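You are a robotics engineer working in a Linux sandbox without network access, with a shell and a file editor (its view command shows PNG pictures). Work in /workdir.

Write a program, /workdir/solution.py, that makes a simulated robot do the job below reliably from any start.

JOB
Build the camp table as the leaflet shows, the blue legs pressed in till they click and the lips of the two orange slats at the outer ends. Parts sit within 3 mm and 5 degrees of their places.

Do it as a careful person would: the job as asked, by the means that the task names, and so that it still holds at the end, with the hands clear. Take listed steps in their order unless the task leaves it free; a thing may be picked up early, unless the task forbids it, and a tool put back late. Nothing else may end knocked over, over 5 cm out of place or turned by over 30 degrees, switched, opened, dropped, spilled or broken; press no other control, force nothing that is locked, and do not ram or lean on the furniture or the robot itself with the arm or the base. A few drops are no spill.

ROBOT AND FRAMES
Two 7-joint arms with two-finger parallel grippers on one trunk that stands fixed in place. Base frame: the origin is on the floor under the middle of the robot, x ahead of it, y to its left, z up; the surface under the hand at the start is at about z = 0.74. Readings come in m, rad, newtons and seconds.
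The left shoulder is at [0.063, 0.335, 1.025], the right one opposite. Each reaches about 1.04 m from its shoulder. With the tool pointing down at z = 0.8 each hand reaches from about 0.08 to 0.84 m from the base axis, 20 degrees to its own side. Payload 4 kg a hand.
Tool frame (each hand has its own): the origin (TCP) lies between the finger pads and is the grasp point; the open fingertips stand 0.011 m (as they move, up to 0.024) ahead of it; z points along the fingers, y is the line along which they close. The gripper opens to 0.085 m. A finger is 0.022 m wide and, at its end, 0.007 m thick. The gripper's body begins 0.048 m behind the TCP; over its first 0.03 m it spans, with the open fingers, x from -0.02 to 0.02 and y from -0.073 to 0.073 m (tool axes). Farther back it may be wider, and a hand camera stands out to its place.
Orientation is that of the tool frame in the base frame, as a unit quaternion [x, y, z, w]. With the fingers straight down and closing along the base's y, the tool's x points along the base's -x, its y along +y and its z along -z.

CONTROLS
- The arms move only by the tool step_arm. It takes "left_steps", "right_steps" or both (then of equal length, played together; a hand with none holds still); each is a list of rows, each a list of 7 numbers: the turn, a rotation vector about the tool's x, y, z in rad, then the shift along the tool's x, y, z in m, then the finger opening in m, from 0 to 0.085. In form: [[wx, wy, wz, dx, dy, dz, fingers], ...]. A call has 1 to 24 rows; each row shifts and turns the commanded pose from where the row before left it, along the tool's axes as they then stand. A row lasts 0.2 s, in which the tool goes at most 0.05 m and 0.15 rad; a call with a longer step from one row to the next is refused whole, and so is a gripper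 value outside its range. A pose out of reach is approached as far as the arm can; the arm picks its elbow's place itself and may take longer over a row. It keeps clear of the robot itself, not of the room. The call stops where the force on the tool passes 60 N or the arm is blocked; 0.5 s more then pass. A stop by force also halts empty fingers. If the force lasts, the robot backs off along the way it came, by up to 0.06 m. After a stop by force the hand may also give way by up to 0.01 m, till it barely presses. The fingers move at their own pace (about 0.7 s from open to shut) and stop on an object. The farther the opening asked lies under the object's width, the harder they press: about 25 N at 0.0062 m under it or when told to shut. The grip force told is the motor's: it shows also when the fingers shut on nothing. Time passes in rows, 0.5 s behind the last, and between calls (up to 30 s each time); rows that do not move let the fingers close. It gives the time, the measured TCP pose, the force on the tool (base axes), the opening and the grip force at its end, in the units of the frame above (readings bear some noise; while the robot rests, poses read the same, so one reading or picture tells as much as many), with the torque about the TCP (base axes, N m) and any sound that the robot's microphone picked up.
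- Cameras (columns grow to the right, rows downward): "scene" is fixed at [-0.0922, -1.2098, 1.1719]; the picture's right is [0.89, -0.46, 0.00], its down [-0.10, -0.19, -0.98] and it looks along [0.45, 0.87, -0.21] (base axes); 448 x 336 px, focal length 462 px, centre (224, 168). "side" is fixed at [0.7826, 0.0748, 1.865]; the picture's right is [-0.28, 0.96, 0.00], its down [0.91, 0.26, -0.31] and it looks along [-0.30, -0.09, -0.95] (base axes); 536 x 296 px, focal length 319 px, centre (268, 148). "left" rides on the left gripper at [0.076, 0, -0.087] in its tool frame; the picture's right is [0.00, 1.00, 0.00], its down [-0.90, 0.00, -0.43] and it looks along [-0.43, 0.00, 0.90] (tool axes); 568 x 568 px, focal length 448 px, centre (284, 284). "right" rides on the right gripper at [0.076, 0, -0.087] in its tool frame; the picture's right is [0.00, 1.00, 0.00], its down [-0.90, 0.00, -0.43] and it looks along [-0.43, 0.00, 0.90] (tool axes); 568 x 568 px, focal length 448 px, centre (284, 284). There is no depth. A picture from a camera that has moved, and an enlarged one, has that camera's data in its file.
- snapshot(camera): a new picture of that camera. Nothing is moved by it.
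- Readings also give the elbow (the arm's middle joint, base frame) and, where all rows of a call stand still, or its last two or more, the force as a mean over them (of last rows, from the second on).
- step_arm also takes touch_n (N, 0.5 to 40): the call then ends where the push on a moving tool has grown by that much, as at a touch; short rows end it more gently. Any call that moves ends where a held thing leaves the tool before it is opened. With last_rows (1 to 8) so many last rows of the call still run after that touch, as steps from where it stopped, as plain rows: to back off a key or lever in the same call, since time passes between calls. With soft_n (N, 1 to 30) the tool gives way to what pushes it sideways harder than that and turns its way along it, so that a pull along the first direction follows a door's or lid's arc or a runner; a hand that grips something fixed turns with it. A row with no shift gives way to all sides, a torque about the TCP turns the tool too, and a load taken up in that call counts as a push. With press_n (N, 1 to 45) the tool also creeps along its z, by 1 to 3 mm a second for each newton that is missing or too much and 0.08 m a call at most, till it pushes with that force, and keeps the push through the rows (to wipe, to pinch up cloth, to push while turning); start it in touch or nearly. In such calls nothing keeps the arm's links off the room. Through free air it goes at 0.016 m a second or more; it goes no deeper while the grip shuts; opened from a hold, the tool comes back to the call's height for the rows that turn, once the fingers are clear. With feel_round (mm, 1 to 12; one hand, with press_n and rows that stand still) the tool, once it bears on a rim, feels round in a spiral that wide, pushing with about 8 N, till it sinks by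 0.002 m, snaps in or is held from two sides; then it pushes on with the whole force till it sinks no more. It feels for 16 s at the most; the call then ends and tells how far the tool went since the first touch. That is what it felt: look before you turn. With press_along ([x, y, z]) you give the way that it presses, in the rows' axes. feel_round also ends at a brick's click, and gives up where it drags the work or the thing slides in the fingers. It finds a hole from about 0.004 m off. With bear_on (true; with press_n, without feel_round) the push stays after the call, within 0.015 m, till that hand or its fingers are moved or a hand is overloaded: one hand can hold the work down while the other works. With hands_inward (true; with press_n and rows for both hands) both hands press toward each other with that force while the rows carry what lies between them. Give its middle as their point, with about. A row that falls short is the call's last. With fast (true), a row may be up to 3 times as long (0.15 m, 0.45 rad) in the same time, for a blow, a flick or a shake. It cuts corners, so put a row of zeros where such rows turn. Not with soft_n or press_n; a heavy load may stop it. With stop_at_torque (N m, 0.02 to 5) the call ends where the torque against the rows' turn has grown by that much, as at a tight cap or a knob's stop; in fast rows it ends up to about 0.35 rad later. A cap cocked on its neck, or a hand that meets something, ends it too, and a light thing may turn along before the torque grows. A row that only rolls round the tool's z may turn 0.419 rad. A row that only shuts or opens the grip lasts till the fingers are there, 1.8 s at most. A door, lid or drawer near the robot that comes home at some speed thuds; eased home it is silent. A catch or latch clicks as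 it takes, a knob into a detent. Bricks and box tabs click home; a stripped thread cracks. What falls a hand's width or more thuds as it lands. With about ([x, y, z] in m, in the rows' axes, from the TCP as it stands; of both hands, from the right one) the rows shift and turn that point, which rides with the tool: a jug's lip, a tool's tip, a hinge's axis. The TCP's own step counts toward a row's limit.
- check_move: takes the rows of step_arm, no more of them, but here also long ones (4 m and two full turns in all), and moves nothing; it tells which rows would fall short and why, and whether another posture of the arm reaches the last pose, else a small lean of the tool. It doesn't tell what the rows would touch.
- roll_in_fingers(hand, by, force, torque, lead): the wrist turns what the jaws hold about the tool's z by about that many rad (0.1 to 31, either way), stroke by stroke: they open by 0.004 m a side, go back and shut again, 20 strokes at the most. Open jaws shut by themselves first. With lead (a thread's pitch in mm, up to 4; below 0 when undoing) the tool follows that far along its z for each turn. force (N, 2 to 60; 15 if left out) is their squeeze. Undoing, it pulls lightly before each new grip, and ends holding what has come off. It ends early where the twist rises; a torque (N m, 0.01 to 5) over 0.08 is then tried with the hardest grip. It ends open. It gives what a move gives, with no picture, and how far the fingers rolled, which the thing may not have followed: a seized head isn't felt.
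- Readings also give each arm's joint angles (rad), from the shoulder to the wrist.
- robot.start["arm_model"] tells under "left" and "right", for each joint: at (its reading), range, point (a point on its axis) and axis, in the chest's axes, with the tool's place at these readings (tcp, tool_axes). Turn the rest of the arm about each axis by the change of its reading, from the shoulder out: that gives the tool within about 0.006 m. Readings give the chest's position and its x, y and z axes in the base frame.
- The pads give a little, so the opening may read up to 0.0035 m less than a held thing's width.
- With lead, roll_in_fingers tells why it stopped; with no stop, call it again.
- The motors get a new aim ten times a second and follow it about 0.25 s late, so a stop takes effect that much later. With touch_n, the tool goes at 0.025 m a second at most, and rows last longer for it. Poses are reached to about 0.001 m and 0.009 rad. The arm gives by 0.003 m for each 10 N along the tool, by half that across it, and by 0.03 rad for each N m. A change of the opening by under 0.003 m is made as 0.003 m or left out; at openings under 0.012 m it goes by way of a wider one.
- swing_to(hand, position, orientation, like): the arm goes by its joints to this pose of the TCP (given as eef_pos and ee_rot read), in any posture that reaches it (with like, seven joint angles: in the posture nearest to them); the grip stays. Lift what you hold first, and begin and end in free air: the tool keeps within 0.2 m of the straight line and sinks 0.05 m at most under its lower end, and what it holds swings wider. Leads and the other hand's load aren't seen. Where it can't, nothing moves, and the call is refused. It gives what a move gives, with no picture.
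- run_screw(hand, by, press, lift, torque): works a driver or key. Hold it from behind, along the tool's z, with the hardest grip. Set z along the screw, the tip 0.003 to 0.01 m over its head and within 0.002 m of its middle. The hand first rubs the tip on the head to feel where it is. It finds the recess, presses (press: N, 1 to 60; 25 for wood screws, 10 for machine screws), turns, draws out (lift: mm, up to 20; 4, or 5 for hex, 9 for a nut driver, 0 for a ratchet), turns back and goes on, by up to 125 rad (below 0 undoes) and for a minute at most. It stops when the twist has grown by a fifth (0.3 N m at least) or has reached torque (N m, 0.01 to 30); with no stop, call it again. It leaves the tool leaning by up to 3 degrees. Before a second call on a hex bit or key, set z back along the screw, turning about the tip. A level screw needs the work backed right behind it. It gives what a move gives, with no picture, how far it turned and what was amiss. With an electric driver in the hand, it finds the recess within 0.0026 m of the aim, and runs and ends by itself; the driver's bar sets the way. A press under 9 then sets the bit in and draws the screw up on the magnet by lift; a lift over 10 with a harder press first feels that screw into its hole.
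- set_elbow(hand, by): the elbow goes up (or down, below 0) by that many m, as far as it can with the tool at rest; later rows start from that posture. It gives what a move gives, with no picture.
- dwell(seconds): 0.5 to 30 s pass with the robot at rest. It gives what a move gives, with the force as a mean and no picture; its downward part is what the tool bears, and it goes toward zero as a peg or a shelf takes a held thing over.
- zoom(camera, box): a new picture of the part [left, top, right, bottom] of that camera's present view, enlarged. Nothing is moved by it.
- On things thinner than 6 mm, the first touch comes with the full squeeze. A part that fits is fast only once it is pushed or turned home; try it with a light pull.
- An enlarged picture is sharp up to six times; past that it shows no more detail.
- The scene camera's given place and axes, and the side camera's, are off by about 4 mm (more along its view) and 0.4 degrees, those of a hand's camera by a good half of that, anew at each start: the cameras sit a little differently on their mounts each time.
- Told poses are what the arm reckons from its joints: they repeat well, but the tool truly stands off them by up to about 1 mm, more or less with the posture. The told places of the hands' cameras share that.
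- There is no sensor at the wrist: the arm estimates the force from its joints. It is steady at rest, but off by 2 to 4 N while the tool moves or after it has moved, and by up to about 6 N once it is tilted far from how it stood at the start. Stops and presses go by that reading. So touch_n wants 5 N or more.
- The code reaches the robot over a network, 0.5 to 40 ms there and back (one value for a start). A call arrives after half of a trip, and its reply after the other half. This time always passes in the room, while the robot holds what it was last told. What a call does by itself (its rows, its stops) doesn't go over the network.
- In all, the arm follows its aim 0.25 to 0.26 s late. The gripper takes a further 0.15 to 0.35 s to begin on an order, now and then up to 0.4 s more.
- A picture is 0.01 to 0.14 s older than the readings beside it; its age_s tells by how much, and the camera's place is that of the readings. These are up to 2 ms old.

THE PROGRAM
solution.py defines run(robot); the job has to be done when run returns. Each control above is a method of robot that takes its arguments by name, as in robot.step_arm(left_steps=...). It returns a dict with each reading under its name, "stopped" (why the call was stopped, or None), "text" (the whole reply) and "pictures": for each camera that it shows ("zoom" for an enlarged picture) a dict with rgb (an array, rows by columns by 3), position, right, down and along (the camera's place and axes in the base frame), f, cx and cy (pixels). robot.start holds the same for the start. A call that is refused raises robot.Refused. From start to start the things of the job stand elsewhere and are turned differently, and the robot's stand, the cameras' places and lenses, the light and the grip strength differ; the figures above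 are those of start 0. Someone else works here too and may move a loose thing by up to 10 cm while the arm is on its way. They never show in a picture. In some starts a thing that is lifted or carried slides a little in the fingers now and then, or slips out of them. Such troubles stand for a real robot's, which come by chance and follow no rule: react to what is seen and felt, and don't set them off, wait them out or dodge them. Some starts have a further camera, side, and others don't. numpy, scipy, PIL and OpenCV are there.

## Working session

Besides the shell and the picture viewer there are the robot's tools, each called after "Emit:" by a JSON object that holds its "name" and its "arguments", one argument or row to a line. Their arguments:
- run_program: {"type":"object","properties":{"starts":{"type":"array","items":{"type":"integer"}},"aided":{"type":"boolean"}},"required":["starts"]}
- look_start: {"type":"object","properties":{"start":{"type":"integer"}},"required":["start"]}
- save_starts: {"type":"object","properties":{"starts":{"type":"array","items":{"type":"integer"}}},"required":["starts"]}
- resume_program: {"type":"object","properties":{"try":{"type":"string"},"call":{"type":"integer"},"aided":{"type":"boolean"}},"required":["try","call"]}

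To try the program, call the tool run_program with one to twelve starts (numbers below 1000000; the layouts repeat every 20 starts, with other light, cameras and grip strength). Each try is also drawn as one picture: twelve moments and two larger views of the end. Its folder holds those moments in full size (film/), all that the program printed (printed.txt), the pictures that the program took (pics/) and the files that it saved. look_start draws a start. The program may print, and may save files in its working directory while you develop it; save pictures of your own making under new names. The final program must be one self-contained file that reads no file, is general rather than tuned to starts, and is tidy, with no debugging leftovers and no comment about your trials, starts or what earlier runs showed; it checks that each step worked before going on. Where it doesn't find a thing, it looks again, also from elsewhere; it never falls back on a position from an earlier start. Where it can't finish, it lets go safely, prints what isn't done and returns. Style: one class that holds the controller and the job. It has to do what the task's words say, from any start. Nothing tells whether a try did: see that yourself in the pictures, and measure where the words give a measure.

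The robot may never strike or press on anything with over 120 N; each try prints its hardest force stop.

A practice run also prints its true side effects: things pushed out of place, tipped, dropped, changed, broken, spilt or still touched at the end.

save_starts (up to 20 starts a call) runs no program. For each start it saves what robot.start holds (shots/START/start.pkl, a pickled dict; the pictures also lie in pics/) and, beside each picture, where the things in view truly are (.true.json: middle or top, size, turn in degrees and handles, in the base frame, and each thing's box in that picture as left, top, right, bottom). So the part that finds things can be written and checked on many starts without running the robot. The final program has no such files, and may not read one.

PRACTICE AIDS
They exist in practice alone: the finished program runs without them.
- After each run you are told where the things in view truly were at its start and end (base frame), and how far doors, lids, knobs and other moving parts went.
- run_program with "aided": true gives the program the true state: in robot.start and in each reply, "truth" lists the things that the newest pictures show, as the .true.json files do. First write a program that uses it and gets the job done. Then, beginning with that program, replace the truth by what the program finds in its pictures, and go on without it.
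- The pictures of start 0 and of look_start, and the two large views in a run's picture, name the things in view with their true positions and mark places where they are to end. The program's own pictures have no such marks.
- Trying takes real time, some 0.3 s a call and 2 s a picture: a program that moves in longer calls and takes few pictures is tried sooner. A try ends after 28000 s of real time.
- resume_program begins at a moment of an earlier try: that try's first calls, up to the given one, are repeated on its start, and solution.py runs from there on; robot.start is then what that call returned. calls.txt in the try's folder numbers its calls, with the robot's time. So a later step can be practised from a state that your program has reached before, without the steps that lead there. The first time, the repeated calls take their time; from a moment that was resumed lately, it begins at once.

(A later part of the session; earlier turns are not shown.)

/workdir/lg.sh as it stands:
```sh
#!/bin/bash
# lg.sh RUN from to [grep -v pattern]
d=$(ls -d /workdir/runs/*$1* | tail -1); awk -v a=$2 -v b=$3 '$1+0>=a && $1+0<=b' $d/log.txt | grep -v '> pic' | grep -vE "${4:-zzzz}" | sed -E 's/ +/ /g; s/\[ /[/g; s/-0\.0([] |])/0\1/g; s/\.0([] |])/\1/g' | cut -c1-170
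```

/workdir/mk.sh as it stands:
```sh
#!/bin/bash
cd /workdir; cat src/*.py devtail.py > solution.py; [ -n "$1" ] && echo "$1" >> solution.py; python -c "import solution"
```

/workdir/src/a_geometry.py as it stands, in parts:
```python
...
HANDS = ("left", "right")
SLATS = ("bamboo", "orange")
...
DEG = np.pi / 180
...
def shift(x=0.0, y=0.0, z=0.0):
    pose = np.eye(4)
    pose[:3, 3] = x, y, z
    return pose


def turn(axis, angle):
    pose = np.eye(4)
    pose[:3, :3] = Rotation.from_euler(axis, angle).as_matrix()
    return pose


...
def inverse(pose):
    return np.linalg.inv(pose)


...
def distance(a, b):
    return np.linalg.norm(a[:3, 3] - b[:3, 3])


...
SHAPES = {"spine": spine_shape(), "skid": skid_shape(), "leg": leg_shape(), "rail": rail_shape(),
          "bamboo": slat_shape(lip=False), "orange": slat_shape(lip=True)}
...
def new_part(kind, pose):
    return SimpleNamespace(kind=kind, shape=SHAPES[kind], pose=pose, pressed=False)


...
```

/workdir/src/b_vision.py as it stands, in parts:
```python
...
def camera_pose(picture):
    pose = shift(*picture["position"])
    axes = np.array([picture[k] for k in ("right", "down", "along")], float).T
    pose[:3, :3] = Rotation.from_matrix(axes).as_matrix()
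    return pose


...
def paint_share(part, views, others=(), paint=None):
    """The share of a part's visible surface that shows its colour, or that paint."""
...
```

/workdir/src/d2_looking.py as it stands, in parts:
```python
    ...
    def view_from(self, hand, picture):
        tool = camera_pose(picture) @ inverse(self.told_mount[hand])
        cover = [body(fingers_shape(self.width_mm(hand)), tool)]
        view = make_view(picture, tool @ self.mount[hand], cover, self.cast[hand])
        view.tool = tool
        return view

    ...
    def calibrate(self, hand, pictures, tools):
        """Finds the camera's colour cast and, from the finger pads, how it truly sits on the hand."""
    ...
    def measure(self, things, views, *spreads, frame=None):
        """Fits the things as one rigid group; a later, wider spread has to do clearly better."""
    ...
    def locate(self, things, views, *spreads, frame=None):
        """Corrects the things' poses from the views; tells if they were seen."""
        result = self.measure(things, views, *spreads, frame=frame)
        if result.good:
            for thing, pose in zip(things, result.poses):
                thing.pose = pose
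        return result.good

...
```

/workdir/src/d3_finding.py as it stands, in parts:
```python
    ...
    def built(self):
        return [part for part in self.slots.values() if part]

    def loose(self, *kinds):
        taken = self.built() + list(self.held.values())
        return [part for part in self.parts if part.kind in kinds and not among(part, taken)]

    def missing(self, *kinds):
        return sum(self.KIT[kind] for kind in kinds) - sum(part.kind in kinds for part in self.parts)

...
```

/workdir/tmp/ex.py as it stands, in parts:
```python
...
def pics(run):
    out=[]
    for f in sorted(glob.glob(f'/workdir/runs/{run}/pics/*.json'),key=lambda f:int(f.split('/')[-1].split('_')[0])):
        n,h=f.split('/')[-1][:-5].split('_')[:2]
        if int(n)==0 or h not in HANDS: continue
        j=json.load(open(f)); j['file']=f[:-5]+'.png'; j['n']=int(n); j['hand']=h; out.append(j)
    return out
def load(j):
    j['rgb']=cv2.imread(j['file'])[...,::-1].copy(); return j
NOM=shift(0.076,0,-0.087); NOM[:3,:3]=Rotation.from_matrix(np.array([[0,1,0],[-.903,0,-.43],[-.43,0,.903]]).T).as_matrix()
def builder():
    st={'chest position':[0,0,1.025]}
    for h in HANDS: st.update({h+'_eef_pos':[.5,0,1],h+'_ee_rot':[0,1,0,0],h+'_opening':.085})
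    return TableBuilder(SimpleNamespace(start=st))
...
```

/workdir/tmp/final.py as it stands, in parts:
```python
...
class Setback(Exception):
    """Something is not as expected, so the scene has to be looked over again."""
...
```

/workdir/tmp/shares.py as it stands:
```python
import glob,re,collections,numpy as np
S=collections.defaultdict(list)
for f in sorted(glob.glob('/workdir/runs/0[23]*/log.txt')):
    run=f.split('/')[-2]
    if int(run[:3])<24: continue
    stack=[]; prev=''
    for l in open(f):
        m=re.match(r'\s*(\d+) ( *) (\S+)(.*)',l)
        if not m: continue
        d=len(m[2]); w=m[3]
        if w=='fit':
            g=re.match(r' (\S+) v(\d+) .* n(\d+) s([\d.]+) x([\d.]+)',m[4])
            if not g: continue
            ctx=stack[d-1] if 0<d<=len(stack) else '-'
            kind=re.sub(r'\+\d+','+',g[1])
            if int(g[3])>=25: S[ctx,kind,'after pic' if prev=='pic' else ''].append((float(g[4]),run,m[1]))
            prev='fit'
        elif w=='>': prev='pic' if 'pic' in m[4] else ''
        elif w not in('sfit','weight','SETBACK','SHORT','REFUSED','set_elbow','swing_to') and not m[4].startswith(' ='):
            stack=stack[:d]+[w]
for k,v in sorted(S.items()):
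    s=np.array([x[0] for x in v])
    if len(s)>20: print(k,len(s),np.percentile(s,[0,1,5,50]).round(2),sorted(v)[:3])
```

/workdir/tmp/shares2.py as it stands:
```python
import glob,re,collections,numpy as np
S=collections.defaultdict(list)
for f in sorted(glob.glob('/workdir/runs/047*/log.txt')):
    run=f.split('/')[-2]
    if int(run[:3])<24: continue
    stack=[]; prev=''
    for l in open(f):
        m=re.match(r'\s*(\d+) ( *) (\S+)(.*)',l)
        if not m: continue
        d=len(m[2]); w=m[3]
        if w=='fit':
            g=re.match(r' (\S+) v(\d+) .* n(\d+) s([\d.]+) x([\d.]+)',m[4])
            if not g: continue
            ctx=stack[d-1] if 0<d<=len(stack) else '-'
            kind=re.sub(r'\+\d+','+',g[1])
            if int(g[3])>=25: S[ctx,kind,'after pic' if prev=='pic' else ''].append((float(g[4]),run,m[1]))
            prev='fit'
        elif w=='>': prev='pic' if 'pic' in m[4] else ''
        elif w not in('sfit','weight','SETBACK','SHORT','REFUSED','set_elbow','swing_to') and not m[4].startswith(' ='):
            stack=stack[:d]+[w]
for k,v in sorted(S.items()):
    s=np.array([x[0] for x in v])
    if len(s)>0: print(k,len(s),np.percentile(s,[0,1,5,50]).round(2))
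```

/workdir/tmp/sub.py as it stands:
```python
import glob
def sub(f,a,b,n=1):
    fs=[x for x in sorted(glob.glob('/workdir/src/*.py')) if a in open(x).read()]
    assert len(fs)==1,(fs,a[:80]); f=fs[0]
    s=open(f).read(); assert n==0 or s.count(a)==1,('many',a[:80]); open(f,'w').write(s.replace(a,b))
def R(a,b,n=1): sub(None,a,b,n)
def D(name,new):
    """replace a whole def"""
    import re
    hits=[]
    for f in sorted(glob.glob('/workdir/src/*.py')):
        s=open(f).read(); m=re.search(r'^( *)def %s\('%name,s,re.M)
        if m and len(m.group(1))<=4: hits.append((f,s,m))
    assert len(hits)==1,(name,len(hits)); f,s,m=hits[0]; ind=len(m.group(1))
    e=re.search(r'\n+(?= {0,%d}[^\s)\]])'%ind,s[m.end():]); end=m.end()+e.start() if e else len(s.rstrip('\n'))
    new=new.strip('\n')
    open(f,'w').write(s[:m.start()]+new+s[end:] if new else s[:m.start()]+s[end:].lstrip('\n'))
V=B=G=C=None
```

```bash
cd /workdir && grep -nE 'fill|SETBACK|missing|  take [lr]|review' runs/048_start262/log.txt | sed -E 's/ +/ /g' | cut -c1-900 | sed -n '1,60p' | cut -d: -f2- | awk '{ if (length($0)>170 && $0 !~ /missing/) print substr($0,1,170); else print }'
```

```text
 35 orange[449.6 213.5 769.7|0.5 -0.0 -179.6] orange[453.0 -303.8 769.5|0.7 0.2 -179.8] bamboo[452.7 -235.8 769.9|-0.0 0.0 0.3] bamboo[452.2 -167.6 770.7|0.3 0.4 0.3] bamboo[449.1 281.9 769.7|0.6 -0.1 0.4] bamboo[448.6 349.7 769.2|-0.0 -0.0 0.4] bamboo[448.3 417.5 769.5|-0.4 0.1 0.5] leg[533.2 -376.7 765.2|0.0 0.2 0.0] leg[477.8 -376.6 765.3|0.1 0.3 0.0] leg[368.6 -376.3 765.8|0.5 -0.1 -0.0] leg[422.6 -376.6 765.7|0.3 0.8 0.0] rail[635.9 14.0 764.6|-0.7 -0.3 -89.5] rail[586.1 13.7 764.4|0.3 -0.3 -89.6] spine[428.4 -77.9 769.9|-0.2 0.3 -3.8] skid[682.5 314.9 753.4|1.0 -0.2 -86.7] skid[693.7 -320.2 754.4|-89.7 -0.7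 -89.1] missing []
 35 fill (spine,0) t=126 clock=54
 36 take right spine[428.4 -77.9 769.9|-0.2 0.3 -3.8] way[0.0 0.0 13.6|180.0 0.0 0.0]64 
 47 SETBACK the spine left the right hand
 49 review 
 61 orange[449.4 214.3 769.3|0.7 -0.0 -179.8] orange[453.0 -303.8 769.5|0.7 0.2 -179.8] bamboo[451.3 -236.4 768.9|0.3 0.3 0.1] bamboo[451.1 -168.2 768.9|0.4 0.3 0.1] bamboo[449.2 282.6 769.0|0.2 -0.1 0.2] bamboo[448.6 349.7 769.2|-0.0 -0.0 0.4] bamboo[448.3 417.5 769.5|-0.4 0.1 0.5] leg[533.2 -376.7 765.2|0.0 0.2 0.0] leg[477.8 -376.6 765.3|0.1 0.3 0.0] leg[368.6 -376.3 765.8|0.5 -0.1 -0.0] leg[422.6 -376.6 765.7|0.3 0.8 0.0] rail[635.5 13.7 764.6|-0.2 -0.0 -89.9] rail[585.6 13.3 764.1|0.6 0.1 -89.8] skid[683.0 314.7 753.1|1.3 -0.2 -87.2] skid[693.7 -320.2 754.4|-89.7 -0.7 -89.1] spine[449.6 24.2 767.0|-0.3 -0.0 -89.9] missing []
 74 fill (skid,1) t=179 clock=143
 75 take left skid[683.0 314.7 753.1|1.3 -0.2 -87.2] way[32.0 0.0 16.1|180.0 0.0 0.0]26 
 107 fill (skid,-1) t=208 clock=184
 108 take right skid[693.7 -320.2 754.4|-89.7 -0.7 -89.1] way[32.0 -15.9 0.0|-90.0 0.0 0.0]42 
 124 take left skid[461.8 -0.1 971.1|-44.7 0.3 -0.1] way[-32.0 0.0 16.1|180.0 0.0 0.0]38 
 159 fill (leg,(1,1)) t=257 clock=245
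 160 take right leg[533.2 -376.7 765.2|0.0 0.2 0.0] way[0.0 0.0 59.0|180.0 0.0 0.0]34 
 193 fill (leg,(1,-1)) t=287 clock=287
 193 take right leg[477.8 -376.6 765.3|0.1 0.3 0.0] way[0.0 0.0 59.0|180.0 0.0 0.0]34 
 231 fill (leg,(-1,1)) t=331 clock=328
 231 take right leg[422.6 -376.6 765.7|0.3 0.8 0.0] way[0.0 0.0 59.0|180.0 0.0 0.0]34 
 268 fill (leg,(-1,-1)) t=368 clock=367
 268 take right leg[368.6 -376.3 765.8|0.5 -0.1 -0.0] way[0.0 0.0 59.0|180.0 0.0 0.0]34 
 297 fill (rail,-1) t=400 clock=402
 334 take right rail[585.6 13.3 764.1|0.6 0.1 -89.8] way[0.0 0.0 17.6|180.0 0.0 180.0]38 
 372 fill (rail,1) t=479 clock=496
 384 take right rail[635.5 13.7 764.6|-0.2 -0.0 -89.9] way[0.0 0.0 17.6|180.0 0.0 180.0]38 
 419 fill (bamboo,0) t=530 clock=550
 419 take right bamboo[451.1 -168.2 768.9|0.4 0.3 0.1] way[0.0 0.0 21.5|180.0 0.0 0.0]58 
 431 SETBACK the bamboo left the right hand
 433 review 
 457 bamboo[449.5 214.2 769.1|0.6 -0.0 -179.8] orange[452.5 -304.2 769.0|0.9 0.1 -179.8] bamboo[451.9 -235.9 769.1|0.4 0.2 0.1] bamboo[449.2 282.4 769.0|0.0 -0.0 0.3] orange[448.6 349.7 769.2|-0.0 -0.0 0.4] bamboo[448.3 417.5 769.5|-0.4 0.1 0.5] bamboo[451.7 -169.6 769.5|0.4 -0.0 -0.7] missing []
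 457 fill (bamboo,0) t=578 clock=589
 458 take left bamboo[449.5 214.2 769.1|0.6 -0.0 -179.8] way[0.0 0.0 21.5|180.0 0.0 180.0]58 
 525 fill (bamboo,1) t=660 clock=683
 525 take left bamboo[449.2 282.4 769.0|0.0 -0.0 0.3] way[0.0 0.0 21.5|180.0 0.0 0.0]58 
 564 fill (bamboo,2) t=692 clock=724
 565 take right bamboo[451.7 -169.6 769.5|0.4 -0.0 -0.7] way[0.0 0.0 21.5|180.0 0.0 0.0]58 
 601 fill (bamboo,-1) t=727 clock=766
 601 take right bamboo[451.9 -235.9 769.1|0.4 0.2 0.1] way[0.0 0.0 21.5|180.0 0.0 0.0]58 
 640 SETBACK the frame is no longer where it was
 642 fill (bamboo,-1) t=789 clock=816
 674 SETBACK the frame is no longer where it was
 684 review 
 708 orange[452.5 -304.2 769.0|0.9 0.1 -179.8] bamboo[602.3 -72.4 761.0|0.1 -0.2 90.3] orange[448.6 349.7 769.2|-0.0 -0.0 0.4] bamboo[448.3 417.5 769.5|-0.4 0.1 0.5] missing []
 708 fill (bamboo,-1) t=874 clock=892
 708 take right bamboo[602.3 -72.4 761.0|0.1 -0.2 90.3] way[0.0 0.0 21.5|180.0 0.0 0.0]58 
 725 SETBACK the frame is no longer where it was
 735 review 
 792 orange[453.2 -303.7 769.4|1.2 0.6 -179.8] bamboo[601.0 -71.0 761.4|0.5 -0.1 90.3] orange[448.8 350.1 770.1|0.0 0.1 0.3] bamboo[448.3 417.7 769.5|-0.7 0.1 0.4] missing []
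 792 fill (bamboo,-1) t=957 clock=1008
 793 take right bamboo[601.0 -71.0 761.4|0.5 -0.1 90.3] way[0.0 0.0 21.5|180.0 0.0 0.0]58 
 842 SETBACK the bamboo does not go in
 852 review 
 907 orange[453.2 -303.4 769.5|1.1 0.5 -179.8] bamboo[601.1 -72.4 761.6|0.6 -0.2 90.2] orange[448.7 349.7 770.0|-0.0 0.1 0.4] bamboo[448.1 417.4 769.8|-1.0 -0.0 0.4] missing []
 907 fill (bamboo,-1) t=1097 clock=1157
 908 take right bamboo[601.1 -72.4 761.6|0.6 -0.2 90.2] way[0.0 0.0 21.5|180.0 0.0 0.0]58 
 925 SETBACK the frame is no longer where it was
 935 review 
 995 orange[453.3 -303.6 769.2|1.3 0.5 -179.8] bamboo[601.8 -71.0 761.4|0.6 -0.1 90.4] orange[449.0 350.0 770.1|0.0 0.1 0.4] bamboo[448.4 417.5 769.3|-1.2 0.1 0.5] missing []
 995 fill (bamboo,-1) t=1183 clock=1288
 996 take right bamboo[601.8 -71.0 761.4|0.6 -0.1 90.4] way[0.0 0.0 21.5|180.0 0.0 0.0]58 
1013 SETBACK the frame is no longer where it was
1023 review 
```

```bash
cd /workdir && grep -E '^ *(43[3-9]|44[0-9]|45[0-7]) ' runs/048_start262/log.txt | grep -E '> pic' | tr -s ' ' | tr '\n' ';'; cd tmp && cat > s262.py <<'EOF'
from ex import *
run='048_start262'
P=pics(run); print([(j['n'],j['hand'][0],np.round(j['position'][:2],2).tolist()) for j in P if j['position'][2]>1.1 and j['n']>450][:10])
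rng=np.random.default_rng(0)
for deg in (0,1):
    def L(j):
        j=load(dict(j))
        if deg:
            im=np.float32(j['rgb']); j['rgb']=np.clip(cv2.GaussianBlur(im,(0,0),.9)*.59+rng.normal(size=im.shape)*4,0,255).astype(np.uint8)
        return j
    b=builder()
    for h in HANDS[::-1]:
        p=[L(j) for j in P[:10] if j['hand']==h]
        b.calibrate(h,p,[camera_pose(j)@inverse(NOM) for j in p])
    print(b.cast)
    V0=[b.view_from(j['hand'],L(j)) for j in P[:10]]
    V1=[b.view_from(j['hand'],L(j)) for j in [j for j in P if j['position'][2]>1.1 and j['n']>470][:8]]
    for k,x,y,yaw in [('orange',449.5,214.2,180),('orange',452.5,-304.2,180),('bamboo',451.9,-235.9,0),('bamboo',451.7,-169.6,0),('bamboo',449.2,282.4,0),('bamboo',448.6,349.7,0),('bamboo',448.3,417.5,0)]:
        s=new_part(k,shift(x/1e3,y/1e3,.769)@turn('z',yaw*DEG))
        print(k,y,[[round(paint_share(s,V,[],p),2) for p in ('orange','bamboo')] for V in (V0,V1)])
EOF
python s262.py
```

```text
 436 > pic right; 439 > pic right; 442 > pic right; 445 > pic right; 448 > pic right; 451 > pic right; 454 > pic right; 457 > pic right;[(459, 'r', [0.52, 0.1]), (476, 'r', [0.39, -0.25]), (480, 'r', [0.52, -0.25]), (483, 'r', [0.52, -0.09]), (486, 'r', [0.39, -0.09]), (489, 'r', [0.39, -0.06]), (492, 'r', [0.51, -0.06]), (495, 'r', [0.51, 0.1]), (498, 'r', [0.39, 0.1]), (569, 'l', [0.53, 0.02])]
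{'right': (np.float32(0.02024851), np.float32(-0.0076006427)), 'left': (np.float32(0.027823307), np.float32(-0.008551694))}
orange 214.2 [[0.93, 0.07], [0.39, 0.72]]
orange -304.2 [[0.93, 0.08], [0.93, 0.07]]
bamboo -235.9 [[0.13, 0.99], [0.01, 1.0]]
bamboo -169.6 [[0.06, 0.99], [0.04, 1.0]]
bamboo 282.4 [[0.17, 1.0], [0.36, 1.0]]
bamboo 349.7 [[0.18, 1.0], [0.0, 0.0]]
bamboo 417.5 [[0.13, 1.0], [0.0, 0.0]]
{'right': (np.float32(0.022253372), np.float32(-0.008678295)), 'left': (np.float32(0.031331398), np.float32(-0.0112396255))}
orange 214.2 [[0.85, 0.15], [0.17, 0.65]]
orange -304.2 [[0.88, 0.11], [0.9, 0.1]]
bamboo -235.9 [[0.02, 0.98], [0.02, 0.98]]
bamboo -169.6 [[0.02, 0.98], [0.01, 0.99]]
bamboo 282.4 [[0.01, 0.99], [0.01, 0.99]]
bamboo 349.7 [[0.02, 0.97], [0.0, 0.0]]
bamboo 417.5 [[0.01, 0.99], [0.0, 0.0]]
```

```bash
cd /workdir && python - <<'EOF'
exec(open('/workdir/tmp/sub.py').read())
R('''        slats_missing = self.missing(*SLATS)
''','''        known = len(self.parts)
''')
R('''        if slats_missing and not self.missing(*SLATS):
            self.sort_slats(views)
''','''        self.sort_slats([part for part in self.parts[known:] if part.kind in SLATS], views)
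''')
D('sort_slats','''
    def sort_slats(self, new_slats, views):
        """Notes the new slats' colours, and tells the orange slats from the others by comparing all."""
        for slat in new_slats:
            others = [part for part in self.parts if part is not slat]
            orange, bamboo = (paint_share(slat, views, others, paint) for paint in ("orange", "bamboo"))
            slat.orangeness = orange - bamboo + 0.02 * (slat.kind == "orange")
        slats = sorted(self.loose(*SLATS), key=lambda slat: slat.orangeness, reverse=True)
        for slat, kind in zip(slats, sorted((slat.kind for slat in slats), reverse=True)):
            slat.kind, slat.shape = kind, SHAPES[kind]
''')
EOF
grep -n "parts.append\|self.parts = \|self.parts, " src/*.py; ./lg.sh 048_start262 612 642 '> r '; sed -e "s#'/workdir/runs/0\[23\]\*/log.txt'#'/workdir/runs/048*/log.txt'#; s/len(s)>20/len(s)>0 and np.percentile(s,5)<.4/; s/,sorted(v)\[:3\]//" tmp/shares.py > tmp/shares2.py && python tmp/shares2.py
```

```text
src/d1_moving.py:29:        self.parts, self.fixtures, self.decoys = [], [], []
src/d3_finding.py:5:        self.parts = [p for p in self.parts if p is not part]
src/d3_finding.py:106:            paint = 0.2 + paint_share(part, views, self.parts, part.kind)
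src/d3_finding.py:128:                    self.parts.append(part)
src/d3_finding.py:143:        self.parts, self.fixtures = [], []
src/d3_finding.py:222:        self.parts = known
src/d4_places.py:171:        things = [thing for thing in [self.mat, *self.parts, *self.fixtures] if thing is not part]
 614 fit bamboo v1 [449.9 -19.3 906.4|0 0.1 1.1] d [-0.7 -0. 0.2] 0.2 n110 s0.67 x0.53 
 614 fit spine+11 v1 [450 22.8 767.7|0 0 91.5] d [0.7 0.7 0. ] 0.1 n766 s0.33 x0.40 
 614 fit rail v1 [379.6 20.9 848.7|0 0 91.4] d [-0.1 -0.4 0. ] 0 n12 s0.79 x0.78 BAD
 614 fit rail v1 [520.1 23.6 848.7|0 0 91.6] d [-0.2 -0.8 0. ] 0.1 n182 s0.47 x0.34 
 618 fit bamboo v1 [451.1 -19.3 882|0 -0.1 1.2] d [0.1 0. 0.3] 0.2 n110 s0.80 x0.56 
 618 fit spine+11 v2 [449.8 22.8 767.7|0 0 91.6] d [-0.2 0. 0. ] 0 n1396 s0.31 x0.37 
 618 fit rail v2 [379.4 20.8 848.7|0 0 91.5] d [-0.1 -0.4 0. ] 0 n12 s0.80 x0.79 BAD
 618 fit rail v2 [519.9 23.2 848.7|0 0 91.6] d [-0. -0.5 0. ] 0 n294 s0.48 x0.37 
 618 feed right [-0. -0. -1000.] 0.0102 0 
 621 feed = False
 622 line_up right (bamboo,-1) [0 0 0|0 0 180] [0. 0. 18.] 
 625 fit bamboo v1 [450.9 -20.2 906.1|-0.1 0.2 1.2] d [-0.1 -0. -0.3] 0.2 n110 s0.67 x0.52 
 625 fit spine+11 v1 [450 23 767.7|0 0 91.5] d [0.2 0.2 0. ] 0.1 n763 s0.32 x0.40 
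 625 fit rail v1 [379.7 21 848.7|0 0 91.4] d [-0.1 -0.5 0. ] 0 n13 s0.65 x0.79 BAD
 625 fit rail v1 [520 23.4 848.7|0 0 91.6] d [-0.1 0.1 0. ] 0 n186 s0.46 x0.35 
 629 fit bamboo v1 [450.8 -19.5 881.6|-0.1 0 1.2] d [0.1 0. 0.2] 0.2 n110 s0.79 x0.58 
 629 fit spine+11 v2 [450 23 767.7|0 0 91.5] d [0. 0. 0.] 0 n1392 s0.30 x0.37 
 629 fit rail v2 [379.7 21.1 848.7|0 0 91.4] d [-0.1 -0.5 0. ] 0 n13 s0.64 x0.78 BAD
 629 fit rail v2 [520 23.4 848.7|0 0 91.6] d [0. -0. 0.] 0 n301 s0.49 x0.38 
 629 feed right [-0. -0. -1000.] 0.0102 0 
 632 feed = False
 633 line_up right (bamboo,-1) [0 0 0|0 0 180] [0. 0. 18.] 
 636 fit bamboo v1 [451.3 -20.4 906.7|0 0 0.8] d [-0.1 -0. -0.3] 0.2 n110 s0.72 x0.51 
 636 fit spine+11 v1 [450.6 23.3 767.7|0 0 91.5] d [0.6 0.3 0. ] 0 n786 s0.32 x0.39 
 636 fit rail v1 [380.3 21.3 848.7|0 0 91.4] d [-0. -0.5 0. ] 0 n13 s0.57 x0.72 BAD
 636 fit rail v1 [520.5 23.6 848.7|0 0 91.6] d [-0.1 -0. 0. ] 0.1 n191 s0.43 x0.35 
 640 fit bamboo v1 [451.5 -19.3 882.3|0 -0.2 0.9] d [0.1 0. 0.2] 0.2 n110 s0.79 x0.55 
 640 fit spine+11 v2 [450.5 23.4 767.7|0 0 91.5] d [-0.1 0.1 0. ] 0.1 n1411 s0.29 x0.37 BAD
 640 fit spine+11 v2 [450.5 23.4 767.7|0 0 91.5] d [-0.1 0.1 0. ] 0.1 n1410 s0.29 x0.37 BAD
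 640 SETBACK the frame is no longer where it was
 640 withdraw 
 642 fill (bamboo,-1) t=789 clock=816
 642 insert right (bamboo,-1) [0 0 0|0 0 180] 
 642 line_up right (bamboo,-1) [0 0 0|0 0 180] [0. 0. 18.] 
('check_loose', 'skid', '') 8 [0.37 0.37 0.38 0.48]
('confirm', 'rail', '') 120 [0.13 0.2  0.3  0.58]
('confirm', 'skid', '') 17 [0.39 0.39 0.39 0.47]
('confirm', 'spine+', 'after pic') 76 [0.36 0.37 0.4  0.5 ]
('insert', 'rail', 'after pic') 16 [0.38 0.38 0.4  0.46]
('inspect', 'skid+', '') 38 [0.29 0.29 0.3  0.41]
('inspect', 'spine+', 'after pic') 27 [0.31 0.32 0.36 0.44]
('line_up', 'leg', 'after pic') 123 [0.23 0.27 0.29 0.36]
('line_up', 'rail', '') 173 [0.26 0.31 0.37 0.48]
('line_up', 'skid', '') 62 [0.37 0.38 0.38 0.51]
('line_up', 'skid', 'after pic') 42 [0.29 0.29 0.31 0.41]
('line_up', 'skid+', '') 61 [0.28 0.28 0.32 0.41]
('line_up', 'spine', '') 62 [0.34 0.34 0.36 0.46]
('line_up', 'spine+', '') 370 [0.28 0.29 0.31 0.45]
('square_up', 'skid', '') 6 [0.31 0.31 0.33 0.43]
('take', 'orange', '') 42 [0.32 0.32 0.33 0.55]
('take', 'rail', '') 144 [0.15 0.2  0.22 0.48]
('take', 'skid', '') 65 [0.15 0.16 0.21 0.38]
('take', 'skid', 'after pic') 40 [0.04 0.13 0.31 0.51]
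```

```bash
cd /workdir && grep -l "frame is no longer" runs/0[234]*/printed.txt; ./lg.sh 031_start179 440 500 '> [rl] ' | grep -E 'fit spine|SETBACK|fill|line_up' | head -30
```

```text
runs/024_start103/printed.txt
runs/024_start121/printed.txt
runs/025_start121/printed.txt
runs/025_start130/printed.txt
runs/031_start179/printed.txt
runs/034_start223/printed.txt
runs/048_start262/printed.txt
 449 line_up left (bamboo,2) [0 0 0|0 0 0] [0. 0. 18.] 
 452 fit spine+10 v1 [359.4 88.5 766.8|0 0 89.8] d [-0.2 -0.7 0. ] 0.1 n252 s0.28 x0.30 BAD
 452 fit spine+10 v1 [359.4 88.5 766.8|0 0 89.8] d [-0.2 -0.7 0. ] 0.1 n252 s0.28 x0.31 BAD
 452 SETBACK the frame is no longer where it was
 454 fill (bamboo,2) t=668 clock=579
 454 line_up left (bamboo,2) [0 0 0|0 0 0] [0. 0. 18.] 
 457 fit spine+10 v1 [359.4 88.7 766.8|0 0 89.8] d [-0.2 -0.6 0. ] 0.1 n253 s0.30 x0.30 
 461 fit spine+10 v2 [359.4 88.7 766.8|0 0 89.8] d [0.1 0. 0. ] 0 n461 s0.41 x0.38 
 480 fit spine+10 v2 [359.8 88.6 766.8|0 0 89.8] d [0.3 -0.1 0. ] 0.1 n2582 s0.47 x0.48 
 480 fill (bamboo,-1) t=700 clock=601
 490 line_up left (bamboo,-1) [0 0 0|0 0 180] [0. 0. 18.] 
 493 fit spine+11 v1 [359.4 89.2 766.8|0 0 89.9] d [-0.4 0.6 0. ] 0.1 n685 s0.28 x0.28 BAD
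 493 fit spine+11 v1 [359.3 89.2 766.8|0 0 89.9] d [-0.4 0.6 0. ] 0.1 n685 s0.29 x0.28 BAD
 493 SETBACK the frame is no longer where it was
 495 fill (bamboo,-1) t=722 clock=622
 495 line_up left (bamboo,-1) [0 0 0|0 0 180] [0. 0. 18.] 
 498 fit spine+11 v1 [359.5 89.4 766.8|0 0 89.9] d [-0.3 0.8 0. ] 0.2 n702 s0.30 x0.30 
```

```bash
cd /workdir && python - <<'EOF'
exec(open('/workdir/tmp/sub.py').read())
R('''        if not (self.locate(built, views, (3, 3, 0, 0, 0, 1.2), (12, 8, 0, 0, 0, 3))
                or self.locate(built, views, (30, 30, 0, 0, 0, 8))):
            raise Setback("the frame is no longer where it was")
''','''        if not self.locate(built, views, (3, 3, 0, 0, 0, 1.2), (12, 8, 0, 0, 0, 3)):
            wide = self.measure(built, views, (30, 30, 0, 0, 0, 8))
            only_faint = wide.share > 0.18 and distance(wide.poses[0], built[0].pose) < 0.003
            if not (wide.good or only_faint):
                raise Setback("the frame is no longer where it was")
            for part, pose in zip(built, wide.poses):
                part.pose = pose
''')
EOF
./mk.sh "MODES=[(95,0.9,4.0,(1,1,1)),(95,0.9,4.0,(1.04,1,0.95)),(95,0.9,4.0,(0.96,1,1.05)),(200,0.9,3.0,(1,1,1))]
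$(cat tmp/degrade.txt)" && echo ok
```

```text
ok
```

Emit:
{"name": "run_program", "arguments": {
  "starts": [262,272,273,274,275,276,277,278]
}}

```text
start 262: the program ran to its end; ended at 885 s after 710 calls; force stops 0; side effects: none; picture: runs/049_start262/film.png
truly, at the start (base frame, m): table spine middle [0.429, -0.078, 0.767], turned 176.0 degrees; black table skid middle [0.683, 0.315, 0.752], turned 3.0 degrees; pegged table rail middle [0.586, 0.014, 0.77], turned -90.0 degrees; black table skid middle [0.694, -0.32, 0.752], turned -179.0 degrees; pegged table rail middle [0.636, 0.014, 0.77], turned -90.0 degrees; bamboo slat middle [0.449, 0.418, 0.769], turned -90.0 degrees; bamboo slat middle [0.449, 0.35, 0.769], turned -90.0 degrees; bamboo slat middle [0.45, 0.282, 0.769], turned -90.0 degrees; bamboo slat middle [0.452, -0.168, 0.769], turned -90.0 degrees; bamboo slat middle [0.453, -0.236, 0.769], turned -90.0 degrees; orange edge slat middle [0.45, 0.214, 0.773], turned -90.0 degrees; orange edge slat middle [0.453, -0.304, 0.773], turned -90.0 degrees; blue table leg middle [0.369, -0.378, 0.813], turned -90.0 degrees; blue table leg middle [0.424, -0.377, 0.813], turned -90.0 degrees; blue table leg middle [0.479, -0.377, 0.813], turned -90.0 degrees; blue table leg middle [0.534, -0.377, 0.813], turned -90.0 degrees
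truly, at the end (base frame, m): table spine middle [0.449, 0.023, 0.767], turned 89.0 degrees; black table skid middle [0.45, 0.128, 0.767], turned 89.0 degrees; pegged table rail middle [0.379, 0.024, 0.854], turned -91.0 degrees; black table skid middle [0.448, -0.082, 0.767], turned -91.0 degrees; pegged table rail middle [0.519, 0.022, 0.854], turned -90.0 degrees; bamboo slat middle [0.448, -0.061, 0.863], turned -91.0 degrees; bamboo slat middle [0.45, 0.107, 0.863], turned -91.0 degrees; bamboo slat middle [0.45, 0.065, 0.863], turned -91.0 degrees; bamboo slat middle [0.449, 0.023, 0.863], turned -91.0 degrees; bamboo slat middle [0.45, -0.019, 0.863], turned -91.0 degrees; orange edge slat middle [0.45, 0.149, 0.868], turned 89.0 degrees; orange edge slat middle [0.448, -0.102, 0.868], turned -91.0 degrees; blue table leg middle [0.378, -0.081, 0.808], turned -60.0 degrees; blue table leg middle [0.518, -0.083, 0.808], turned -60.0 degrees; blue table leg middle [0.38, 0.129, 0.808], turned -32.0 degrees; blue table leg middle [0.52, 0.127, 0.808], turned -32.0 degrees
degrade (95, 0.9, 4.0, (1, 1, 1)) right 0.59
degrade (95, 0.9, 4.0, (1, 1, 1)) left 0.59
setback: the spine is no longer where it was
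the table is built

start 272: the program ran to its end; ended at 847 s after 660 calls; force stops 0; side effects: none; picture: runs/049_start272/film.png
truly, at the start (base frame, m): table spine middle [0.411, -0.127, 0.767], turned 178.0 degrees; black table skid middle [0.632, 0.306, 0.767], turned -169.0 degrees; pegged table rail middle [0.601, -0.059, 0.77], turned -92.0 degrees; black table skid middle [0.652, -0.413, 0.767], turned -58.0 degrees; pegged table rail middle [0.651, -0.061, 0.77], turned -92.0 degrees; bamboo slat middle [0.479, 0.35, 0.769], turned -92.0 degrees; bamboo slat middle [0.477, 0.282, 0.769], turned -92.0 degrees; bamboo slat middle [0.475, 0.214, 0.769], turned -92.0 degrees; bamboo slat middle [0.46, -0.236, 0.769], turned -92.0 degrees; bamboo slat middle [0.458, -0.304, 0.769], turned -92.0 degrees; orange edge slat middle [0.473, 0.146, 0.773], turned -92.0 degrees; orange edge slat middle [0.456, -0.372, 0.773], turned -92.0 degrees; blue table leg middle [0.369, -0.442, 0.813], turned -92.0 degrees; blue table leg middle [0.424, -0.444, 0.813], turned -92.0 degrees; blue table leg middle [0.479, -0.445, 0.813], turned -92.0 degrees; blue table leg middle [0.534, -0.447, 0.813], turned -92.0 degrees
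truly, at the end (base frame, m): table spine middle [0.45, -0.044, 0.767], turned -92.0 degrees; black table skid middle [0.447, -0.149, 0.767], turned -91.0 degrees; pegged table rail middle [0.381, -0.043, 0.854], turned -92.0 degrees; black table skid middle [0.454, 0.061, 0.767], turned -91.0 degrees; pegged table rail middle [0.52, -0.045, 0.854], turned -92.0 degrees; bamboo slat middle [0.449, -0.128, 0.863], turned -91.0 degrees; bamboo slat middle [0.453, 0.039, 0.863], turned -91.0 degrees; bamboo slat middle [0.452, -0.002, 0.863], turned -91.0 degrees; bamboo slat middle [0.451, -0.045, 0.863], turned -91.0 degrees; bamboo slat middle [0.45, -0.086, 0.863], turned -91.0 degrees; orange edge slat middle [0.454, 0.082, 0.868], turned 89.0 degrees; orange edge slat middle [0.447, -0.171, 0.868], turned -91.0 degrees; blue table leg middle [0.377, -0.148, 0.808], turned -32.0 degrees; blue table leg middle [0.524, 0.059, 0.808], turned -33.0 degrees; blue table leg middle [0.517, -0.151, 0.808], turned -64.0 degrees; blue table leg middle [0.384, 0.062, 0.808], turned -34.0 degrees
degrade (95, 0.9, 4.0, (1.04, 1, 0.95)) right 0.63
degrade (95, 0.9, 4.0, (1.04, 1, 0.95)) left 0.66
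the table is built

start 273: the program ran to its end; ended at 924 s after 711 calls; force stops 0; side effects: none; picture: runs/049_start273/film.png
truly, at the start (base frame, m): table spine middle [0.551, 0.105, 0.767], turned -108.0 degrees; black table skid middle [0.786, 0.41, 0.76], turned 54.0 degrees; pegged table rail middle [0.653, 0.09, 0.77], turned -90.0 degrees; black table skid middle [0.778, -0.208, 0.76], turned 130.0 degrees; pegged table rail middle [0.703, 0.09, 0.77], turned -90.0 degrees; bamboo slat middle [0.518, 0.495, 0.769], turned -90.0 degrees; bamboo slat middle [0.518, 0.427, 0.769], turned -90.0 degrees; bamboo slat middle [0.518, 0.359, 0.769], turned -90.0 degrees; bamboo slat middle [0.518, -0.091, 0.769], turned -90.0 degrees; bamboo slat middle [0.518, -0.159, 0.769], turned -90.0 degrees; orange edge slat middle [0.518, 0.291, 0.773], turned -90.0 degrees; orange edge slat middle [0.518, -0.227, 0.773], turned -90.0 degrees; blue table leg middle [0.433, -0.3, 0.813], turned -90.0 degrees; blue table leg middle [0.488, -0.3, 0.813], turned -90.0 degrees; blue table leg middle [0.543, -0.3, 0.813], turned -90.0 degrees; blue table leg middle [0.598, -0.3, 0.813], turned -90.0 degrees
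truly, at the end (base frame, m): table spine middle [0.495, 0.1, 0.767], turned -90.0 degrees; black table skid middle [0.495, -0.006, 0.767], turned -91.0 degrees; pegged table rail middle [0.425, 0.1, 0.854], turned -90.0 degrees; black table skid middle [0.494, 0.205, 0.767], turned 89.0 degrees; pegged table rail middle [0.565, 0.098, 0.854], turned -90.0 degrees; bamboo slat middle [0.495, 0.016, 0.863], turned -91.0 degrees; bamboo slat middle [0.495, 0.183, 0.863], turned -91.0 degrees; bamboo slat middle [0.494, 0.141, 0.863], turned -91.0 degrees; bamboo slat middle [0.494, 0.099, 0.863], turned -91.0 degrees; bamboo slat middle [0.496, 0.057, 0.863], turned -91.0 degrees; orange edge slat middle [0.494, 0.226, 0.868], turned 89.0 degrees; orange edge slat middle [0.496, -0.027, 0.868], turned -91.0 degrees; blue table leg middle [0.425, -0.005, 0.808], turned -60.0 degrees; blue table leg middle [0.424, 0.206, 0.808], turned -31.0 degrees; blue table leg middle [0.565, -0.007, 0.808], turned -45.0 degrees; blue table leg middle [0.564, 0.204, 0.808], turned -31.0 degrees
degrade (200, 0.9, 3.0, (1, 1, 1)) right 1.24
degrade (200, 0.9, 3.0, (1, 1, 1)) left 1.47
setback: the spine is no longer where it was
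the table is built

start 274: the program ran to its end; ended at 1066 s after 806 calls; force stops 0; side effects: none; picture: runs/049_start274/film.png
truly, at the start (base frame, m): table spine middle [0.357, 0.01, 0.767], turned 150.0 degrees; black table skid middle [0.586, 0.277, 0.765], turned 90.0 degrees; pegged table rail middle [0.503, 0.04, 0.77], turned -90.0 degrees; black table skid middle [0.642, -0.264, 0.76], turned -66.0 degrees; pegged table rail middle [0.553, 0.04, 0.77], turned -90.0 degrees; bamboo slat middle [0.368, 0.445, 0.769], turned -90.0 degrees; bamboo slat middle [0.368, 0.377, 0.769], turned -90.0 degrees; bamboo slat middle [0.368, 0.309, 0.769], turned -90.0 degrees; bamboo slat middle [0.368, -0.141, 0.769], turned -90.0 degrees; bamboo slat middle [0.368, -0.209, 0.769], turned -90.0 degrees; orange edge slat middle [0.368, 0.241, 0.773], turned -90.0 degrees; orange edge slat middle [0.368, -0.277, 0.773], turned -90.0 degrees; blue table leg middle [0.283, -0.35, 0.813], turned -90.0 degrees; blue table leg middle [0.338, -0.35, 0.813], turned -90.0 degrees; blue table leg middle [0.393, -0.35, 0.813], turned -90.0 degrees; blue table leg middle [0.448, -0.35, 0.813], turned -90.0 degrees
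truly, at the end (base frame, m): table spine middle [0.372, 0.047, 0.767], turned 89.0 degrees; black table skid middle [0.371, -0.058, 0.767], turned 90.0 degrees; pegged table rail middle [0.443, 0.047, 0.854], turned -91.0 degrees; black table skid middle [0.374, 0.153, 0.767], turned -90.0 degrees; pegged table rail middle [0.303, 0.048, 0.854], turned -91.0 degrees; bamboo slat middle [0.372, -0.036, 0.863], turned -90.0 degrees; bamboo slat middle [0.374, 0.131, 0.863], turned -90.0 degrees; bamboo slat middle [0.373, 0.09, 0.863], turned -91.0 degrees; bamboo slat middle [0.373, 0.048, 0.863], turned -90.0 degrees; bamboo slat middle [0.373, 0.006, 0.863], turned -91.0 degrees; orange edge slat middle [0.375, 0.174, 0.868], turned 90.0 degrees; orange edge slat middle [0.372, -0.078, 0.868], turned -91.0 degrees; blue table leg middle [0.301, -0.057, 0.808], turned -30.0 degrees; blue table leg middle [0.441, -0.058, 0.808], turned -75.0 degrees; blue table leg middle [0.304, 0.153, 0.808], turned -30.0 degrees; blue table leg middle [0.444, 0.152, 0.808], turned -31.0 degrees
degrade (95, 0.9, 4.0, (1, 1, 1)) right 0.58
degrade (95, 0.9, 4.0, (1, 1, 1)) left 0.56
setback: the rail is no longer where it was
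setback: the bamboo left the left hand
setback: the bamboo left the left hand
setback: the orange left the right hand
the table is built

start 275: the program ran to its end; ended at 916 s after 725 calls; force stops 0; side effects: none; picture: runs/049_start275/film.png
truly, at the start (base frame, m): table spine middle [0.397, 0.033, 0.767], turned 83.0 degrees; black table skid middle [0.713, 0.27, 0.761], turned -82.0 degrees; pegged table rail middle [0.587, 0.007, 0.77], turned -90.0 degrees; black table skid middle [0.652, -0.381, 0.767], turned -169.0 degrees; pegged table rail middle [0.637, 0.007, 0.77], turned -90.0 degrees; bamboo slat middle [0.449, 0.411, 0.769], turned -90.0 degrees; bamboo slat middle [0.45, 0.343, 0.769], turned -90.0 degrees; bamboo slat middle [0.45, 0.275, 0.769], turned -90.0 degrees; bamboo slat middle [0.453, -0.175, 0.769], turned -90.0 degrees; bamboo slat middle [0.453, -0.243, 0.769], turned -90.0 degrees; orange edge slat middle [0.451, 0.207, 0.773], turned -90.0 degrees; orange edge slat middle [0.453, -0.311, 0.773], turned -90.0 degrees; blue table leg middle [0.369, -0.384, 0.813], turned -90.0 degrees; blue table leg middle [0.424, -0.384, 0.813], turned -90.0 degrees; blue table leg middle [0.479, -0.384, 0.813], turned -90.0 degrees; blue table leg middle [0.534, -0.383, 0.813], turned -90.0 degrees
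truly, at the end (base frame, m): table spine middle [0.451, 0.019, 0.767], turned 90.0 degrees; black table skid middle [0.451, 0.125, 0.767], turned -89.0 degrees; pegged table rail middle [0.382, 0.019, 0.854], turned -90.0 degrees; black table skid middle [0.453, -0.086, 0.767], turned -90.0 degrees; pegged table rail middle [0.522, 0.02, 0.854], turned -90.0 degrees; bamboo slat middle [0.453, -0.065, 0.863], turned -90.0 degrees; bamboo slat middle [0.452, 0.103, 0.863], turned -90.0 degrees; bamboo slat middle [0.451, 0.061, 0.863], turned -90.0 degrees; bamboo slat middle [0.452, 0.019, 0.863], turned -90.0 degrees; bamboo slat middle [0.452, -0.022, 0.863], turned -90.0 degrees; orange edge slat middle [0.451, 0.145, 0.868], turned 90.0 degrees; orange edge slat middle [0.453, -0.106, 0.868], turned -90.0 degrees; blue table leg middle [0.523, -0.086, 0.808], turned -60.0 degrees; blue table leg middle [0.383, -0.086, 0.808], turned -59.0 degrees; blue table leg middle [0.381, 0.124, 0.808], turned -30.0 degrees; blue table leg middle [0.521, 0.125, 0.808], turned -59.0 degrees
degrade (95, 0.9, 4.0, (0.96, 1, 1.05)) right 0.62
degrade (95, 0.9, 4.0, (0.96, 1, 1.05)) left 0.53
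setback: no loose leg is found
the table is built

start 276: the program ran to its end; ended at 822 s after 668 calls; force stops 0; side effects: none; picture: runs/049_start276/film.png
truly, at the start (base frame, m): table spine middle [0.488, 0.072, 0.767], turned 16.0 degrees; black table skid middle [0.698, 0.441, 0.767], turned -13.0 degrees; pegged table rail middle [0.664, 0.086, 0.77], turned -90.0 degrees; black table skid middle [0.73, -0.314, 0.767], turned -162.0 degrees; pegged table rail middle [0.714, 0.086, 0.77], turned -90.0 degrees; bamboo slat middle [0.529, 0.491, 0.769], turned -90.0 degrees; bamboo slat middle [0.529, 0.423, 0.769], turned -90.0 degrees; bamboo slat middle [0.529, 0.355, 0.769], turned -90.0 degrees; bamboo slat middle [0.529, -0.095, 0.769], turned -90.0 degrees; bamboo slat middle [0.529, -0.163, 0.769], turned -90.0 degrees; orange edge slat middle [0.529, 0.287, 0.773], turned -90.0 degrees; orange edge slat middle [0.529, -0.231, 0.773], turned -90.0 degrees; blue table leg middle [0.444, -0.304, 0.813], turned -90.0 degrees; blue table leg middle [0.499, -0.304, 0.813], turned -90.0 degrees; blue table leg middle [0.554, -0.304, 0.813], turned -90.0 degrees; blue table leg middle [0.609, -0.304, 0.813], turned -90.0 degrees
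truly, at the end (base frame, m): table spine middle [0.503, 0.097, 0.767], turned 90.0 degrees; black table skid middle [0.503, 0.202, 0.767], turned -90.0 degrees; pegged table rail middle [0.433, 0.097, 0.854], turned -90.0 degrees; black table skid middle [0.502, -0.008, 0.767], turned -90.0 degrees; pegged table rail middle [0.573, 0.096, 0.854], turned -90.0 degrees; bamboo slat middle [0.502, 0.012, 0.863], turned -90.0 degrees; bamboo slat middle [0.503, 0.18, 0.863], turned -90.0 degrees; bamboo slat middle [0.503, 0.139, 0.863], turned -90.0 degrees; bamboo slat middle [0.503, 0.097, 0.863], turned -90.0 degrees; bamboo slat middle [0.503, 0.055, 0.863], turned -90.0 degrees; orange edge slat middle [0.503, 0.223, 0.868], turned 90.0 degrees; orange edge slat middle [0.503, -0.029, 0.868], turned -90.0 degrees; blue table leg middle [0.432, -0.008, 0.808], turned -59.0 degrees; blue table leg middle [0.572, -0.008, 0.808], turned -60.0 degrees; blue table leg middle [0.433, 0.202, 0.808], turned -41.0 degrees; blue table leg middle [0.573, 0.202, 0.808], turned -31.0 degrees
degrade (95, 0.9, 4.0, (1.04, 1, 0.95)) right 0.58
degrade (95, 0.9, 4.0, (1.04, 1, 0.95)) left 0.61
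the table is built

start 277: the program ran to its end; ended at 831 s after 674 calls; force stops 0; side effects: none; picture: runs/049_start277/film.png
truly, at the start (base frame, m): table spine middle [0.464, 0.017, 0.767], turned -105.0 degrees; black table skid middle [0.705, 0.412, 0.752], turned 170.0 degrees; pegged table rail middle [0.603, 0.04, 0.77], turned -90.0 degrees; black table skid middle [0.688, -0.274, 0.765], turned 79.0 degrees; pegged table rail middle [0.658, -0.004, 0.77], turned 88.0 degrees; bamboo slat middle [0.468, 0.445, 0.769], turned -90.0 degrees; bamboo slat middle [0.468, 0.377, 0.769], turned -90.0 degrees; bamboo slat middle [0.468, 0.309, 0.769], turned -90.0 degrees; bamboo slat middle [0.468, -0.141, 0.769], turned -90.0 degrees; bamboo slat middle [0.468, -0.209, 0.769], turned -90.0 degrees; orange edge slat middle [0.468, 0.241, 0.773], turned -90.0 degrees; orange edge slat middle [0.468, -0.277, 0.773], turned -90.0 degrees; blue table leg middle [0.383, -0.35, 0.813], turned -90.0 degrees; blue table leg middle [0.438, -0.35, 0.813], turned -90.0 degrees; blue table leg middle [0.493, -0.35, 0.813], turned -90.0 degrees; blue table leg middle [0.548, -0.35, 0.813], turned -90.0 degrees
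truly, at the end (base frame, m): table spine middle [0.448, 0.05, 0.767], turned -89.0 degrees; black table skid middle [0.449, -0.055, 0.767], turned 90.0 degrees; pegged table rail middle [0.378, 0.05, 0.854], turned -89.0 degrees; black table skid middle [0.447, 0.155, 0.767], turned 90.0 degrees; pegged table rail middle [0.518, 0.051, 0.854], turned 91.0 degrees; bamboo slat middle [0.449, -0.034, 0.863], turned -90.0 degrees; bamboo slat middle [0.447, 0.134, 0.863], turned -89.0 degrees; bamboo slat middle [0.447, 0.092, 0.863], turned -90.0 degrees; bamboo slat middle [0.448, 0.05, 0.863], turned -90.0 degrees; bamboo slat middle [0.449, 0.008, 0.863], turned -90.0 degrees; orange edge slat middle [0.447, 0.176, 0.868], turned 90.0 degrees; orange edge slat middle [0.45, -0.076, 0.868], turned -90.0 degrees; blue table leg middle [0.379, -0.056, 0.808], turned -59.0 degrees; blue table leg middle [0.517, 0.155, 0.808], turned -31.0 degrees; blue table leg middle [0.377, 0.155, 0.808], turned -30.0 degrees; blue table leg middle [0.519, -0.055, 0.808], turned -60.0 degrees
degrade (200, 0.9, 3.0, (1, 1, 1)) right 1.39
degrade (200, 0.9, 3.0, (1, 1, 1)) left 1.3
the table is built

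start 278: the program ran to its end; ended at 1584 s after 1066 calls; force stops 0; side effects: none; picture: runs/049_start278/film.png
truly, at the start (base frame, m): table spine middle [0.587, -0.041, 0.767], turned 64.0 degrees; black table skid middle [0.688, 0.316, 0.767], turned -5.0 degrees; pegged table rail middle [0.414, -0.033, 0.77], turned -113.0 degrees; black table skid middle [0.769, -0.384, 0.761], turned -112.0 degrees; pegged table rail middle [0.699, -0.046, 0.77], turned -90.0 degrees; bamboo slat middle [0.51, 0.358, 0.769], turned -90.0 degrees; bamboo slat middle [0.511, 0.29, 0.769], turned -90.0 degrees; bamboo slat middle [0.511, 0.222, 0.769], turned -90.0 degrees; bamboo slat middle [0.515, -0.228, 0.769], turned -90.0 degrees; bamboo slat middle [0.516, -0.296, 0.769], turned -90.0 degrees; orange edge slat middle [0.512, 0.154, 0.773], turned -90.0 degrees; orange edge slat middle [0.517, -0.364, 0.773], turned -90.0 degrees; blue table leg middle [0.432, -0.438, 0.813], turned -90.0 degrees; blue table leg middle [0.487, -0.437, 0.813], turned -90.0 degrees; blue table leg middle [0.542, -0.437, 0.813], turned -90.0 degrees; blue table leg middle [0.597, -0.436, 0.813], turned -90.0 degrees
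truly, at the end (base frame, m): table spine middle [0.584, -0.035, 0.767], turned 91.0 degrees; black table skid middle [0.584, 0.07, 0.767], turned -89.0 degrees; pegged table rail middle [0.515, -0.036, 0.854], turned -89.0 degrees; black table skid middle [0.586, -0.141, 0.767], turned -89.0 degrees; pegged table rail middle [0.655, -0.035, 0.854], turned -89.0 degrees; bamboo slat middle [0.587, -0.12, 0.863], turned 91.0 degrees; bamboo slat middle [0.585, 0.049, 0.863], turned -89.0 degrees; bamboo slat middle [0.585, 0.006, 0.863], turned -89.0 degrees; bamboo slat middle [0.585, -0.036, 0.863], turned -89.0 degrees; bamboo slat middle [0.586, -0.077, 0.863], turned -90.0 degrees; orange edge slat middle [0.583, 0.091, 0.868], turned 91.0 degrees; orange edge slat middle [0.587, -0.162, 0.868], turned -89.0 degrees; blue table leg middle [0.516, -0.142, 0.808], turned -29.0 degrees; blue table leg middle [0.656, -0.14, 0.808], turned -59.0 degrees; blue table leg middle [0.514, 0.069, 0.808], turned -59.0 degrees; blue table leg middle [0.654, 0.071, 0.808], turned -59.0 degrees
degrade (95, 0.9, 4.0, (0.96, 1, 1.05)) right 0.61
degrade (95, 0.9, 4.0, (0.96, 1, 1.05)) left 0.57
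setback: the skid is no longer where it was
setback: the skid is no longer where it was
setback: the skid is no longer where it was
setback: the skid is no longer where it was
setback: the orange left the right hand
the table is built
```

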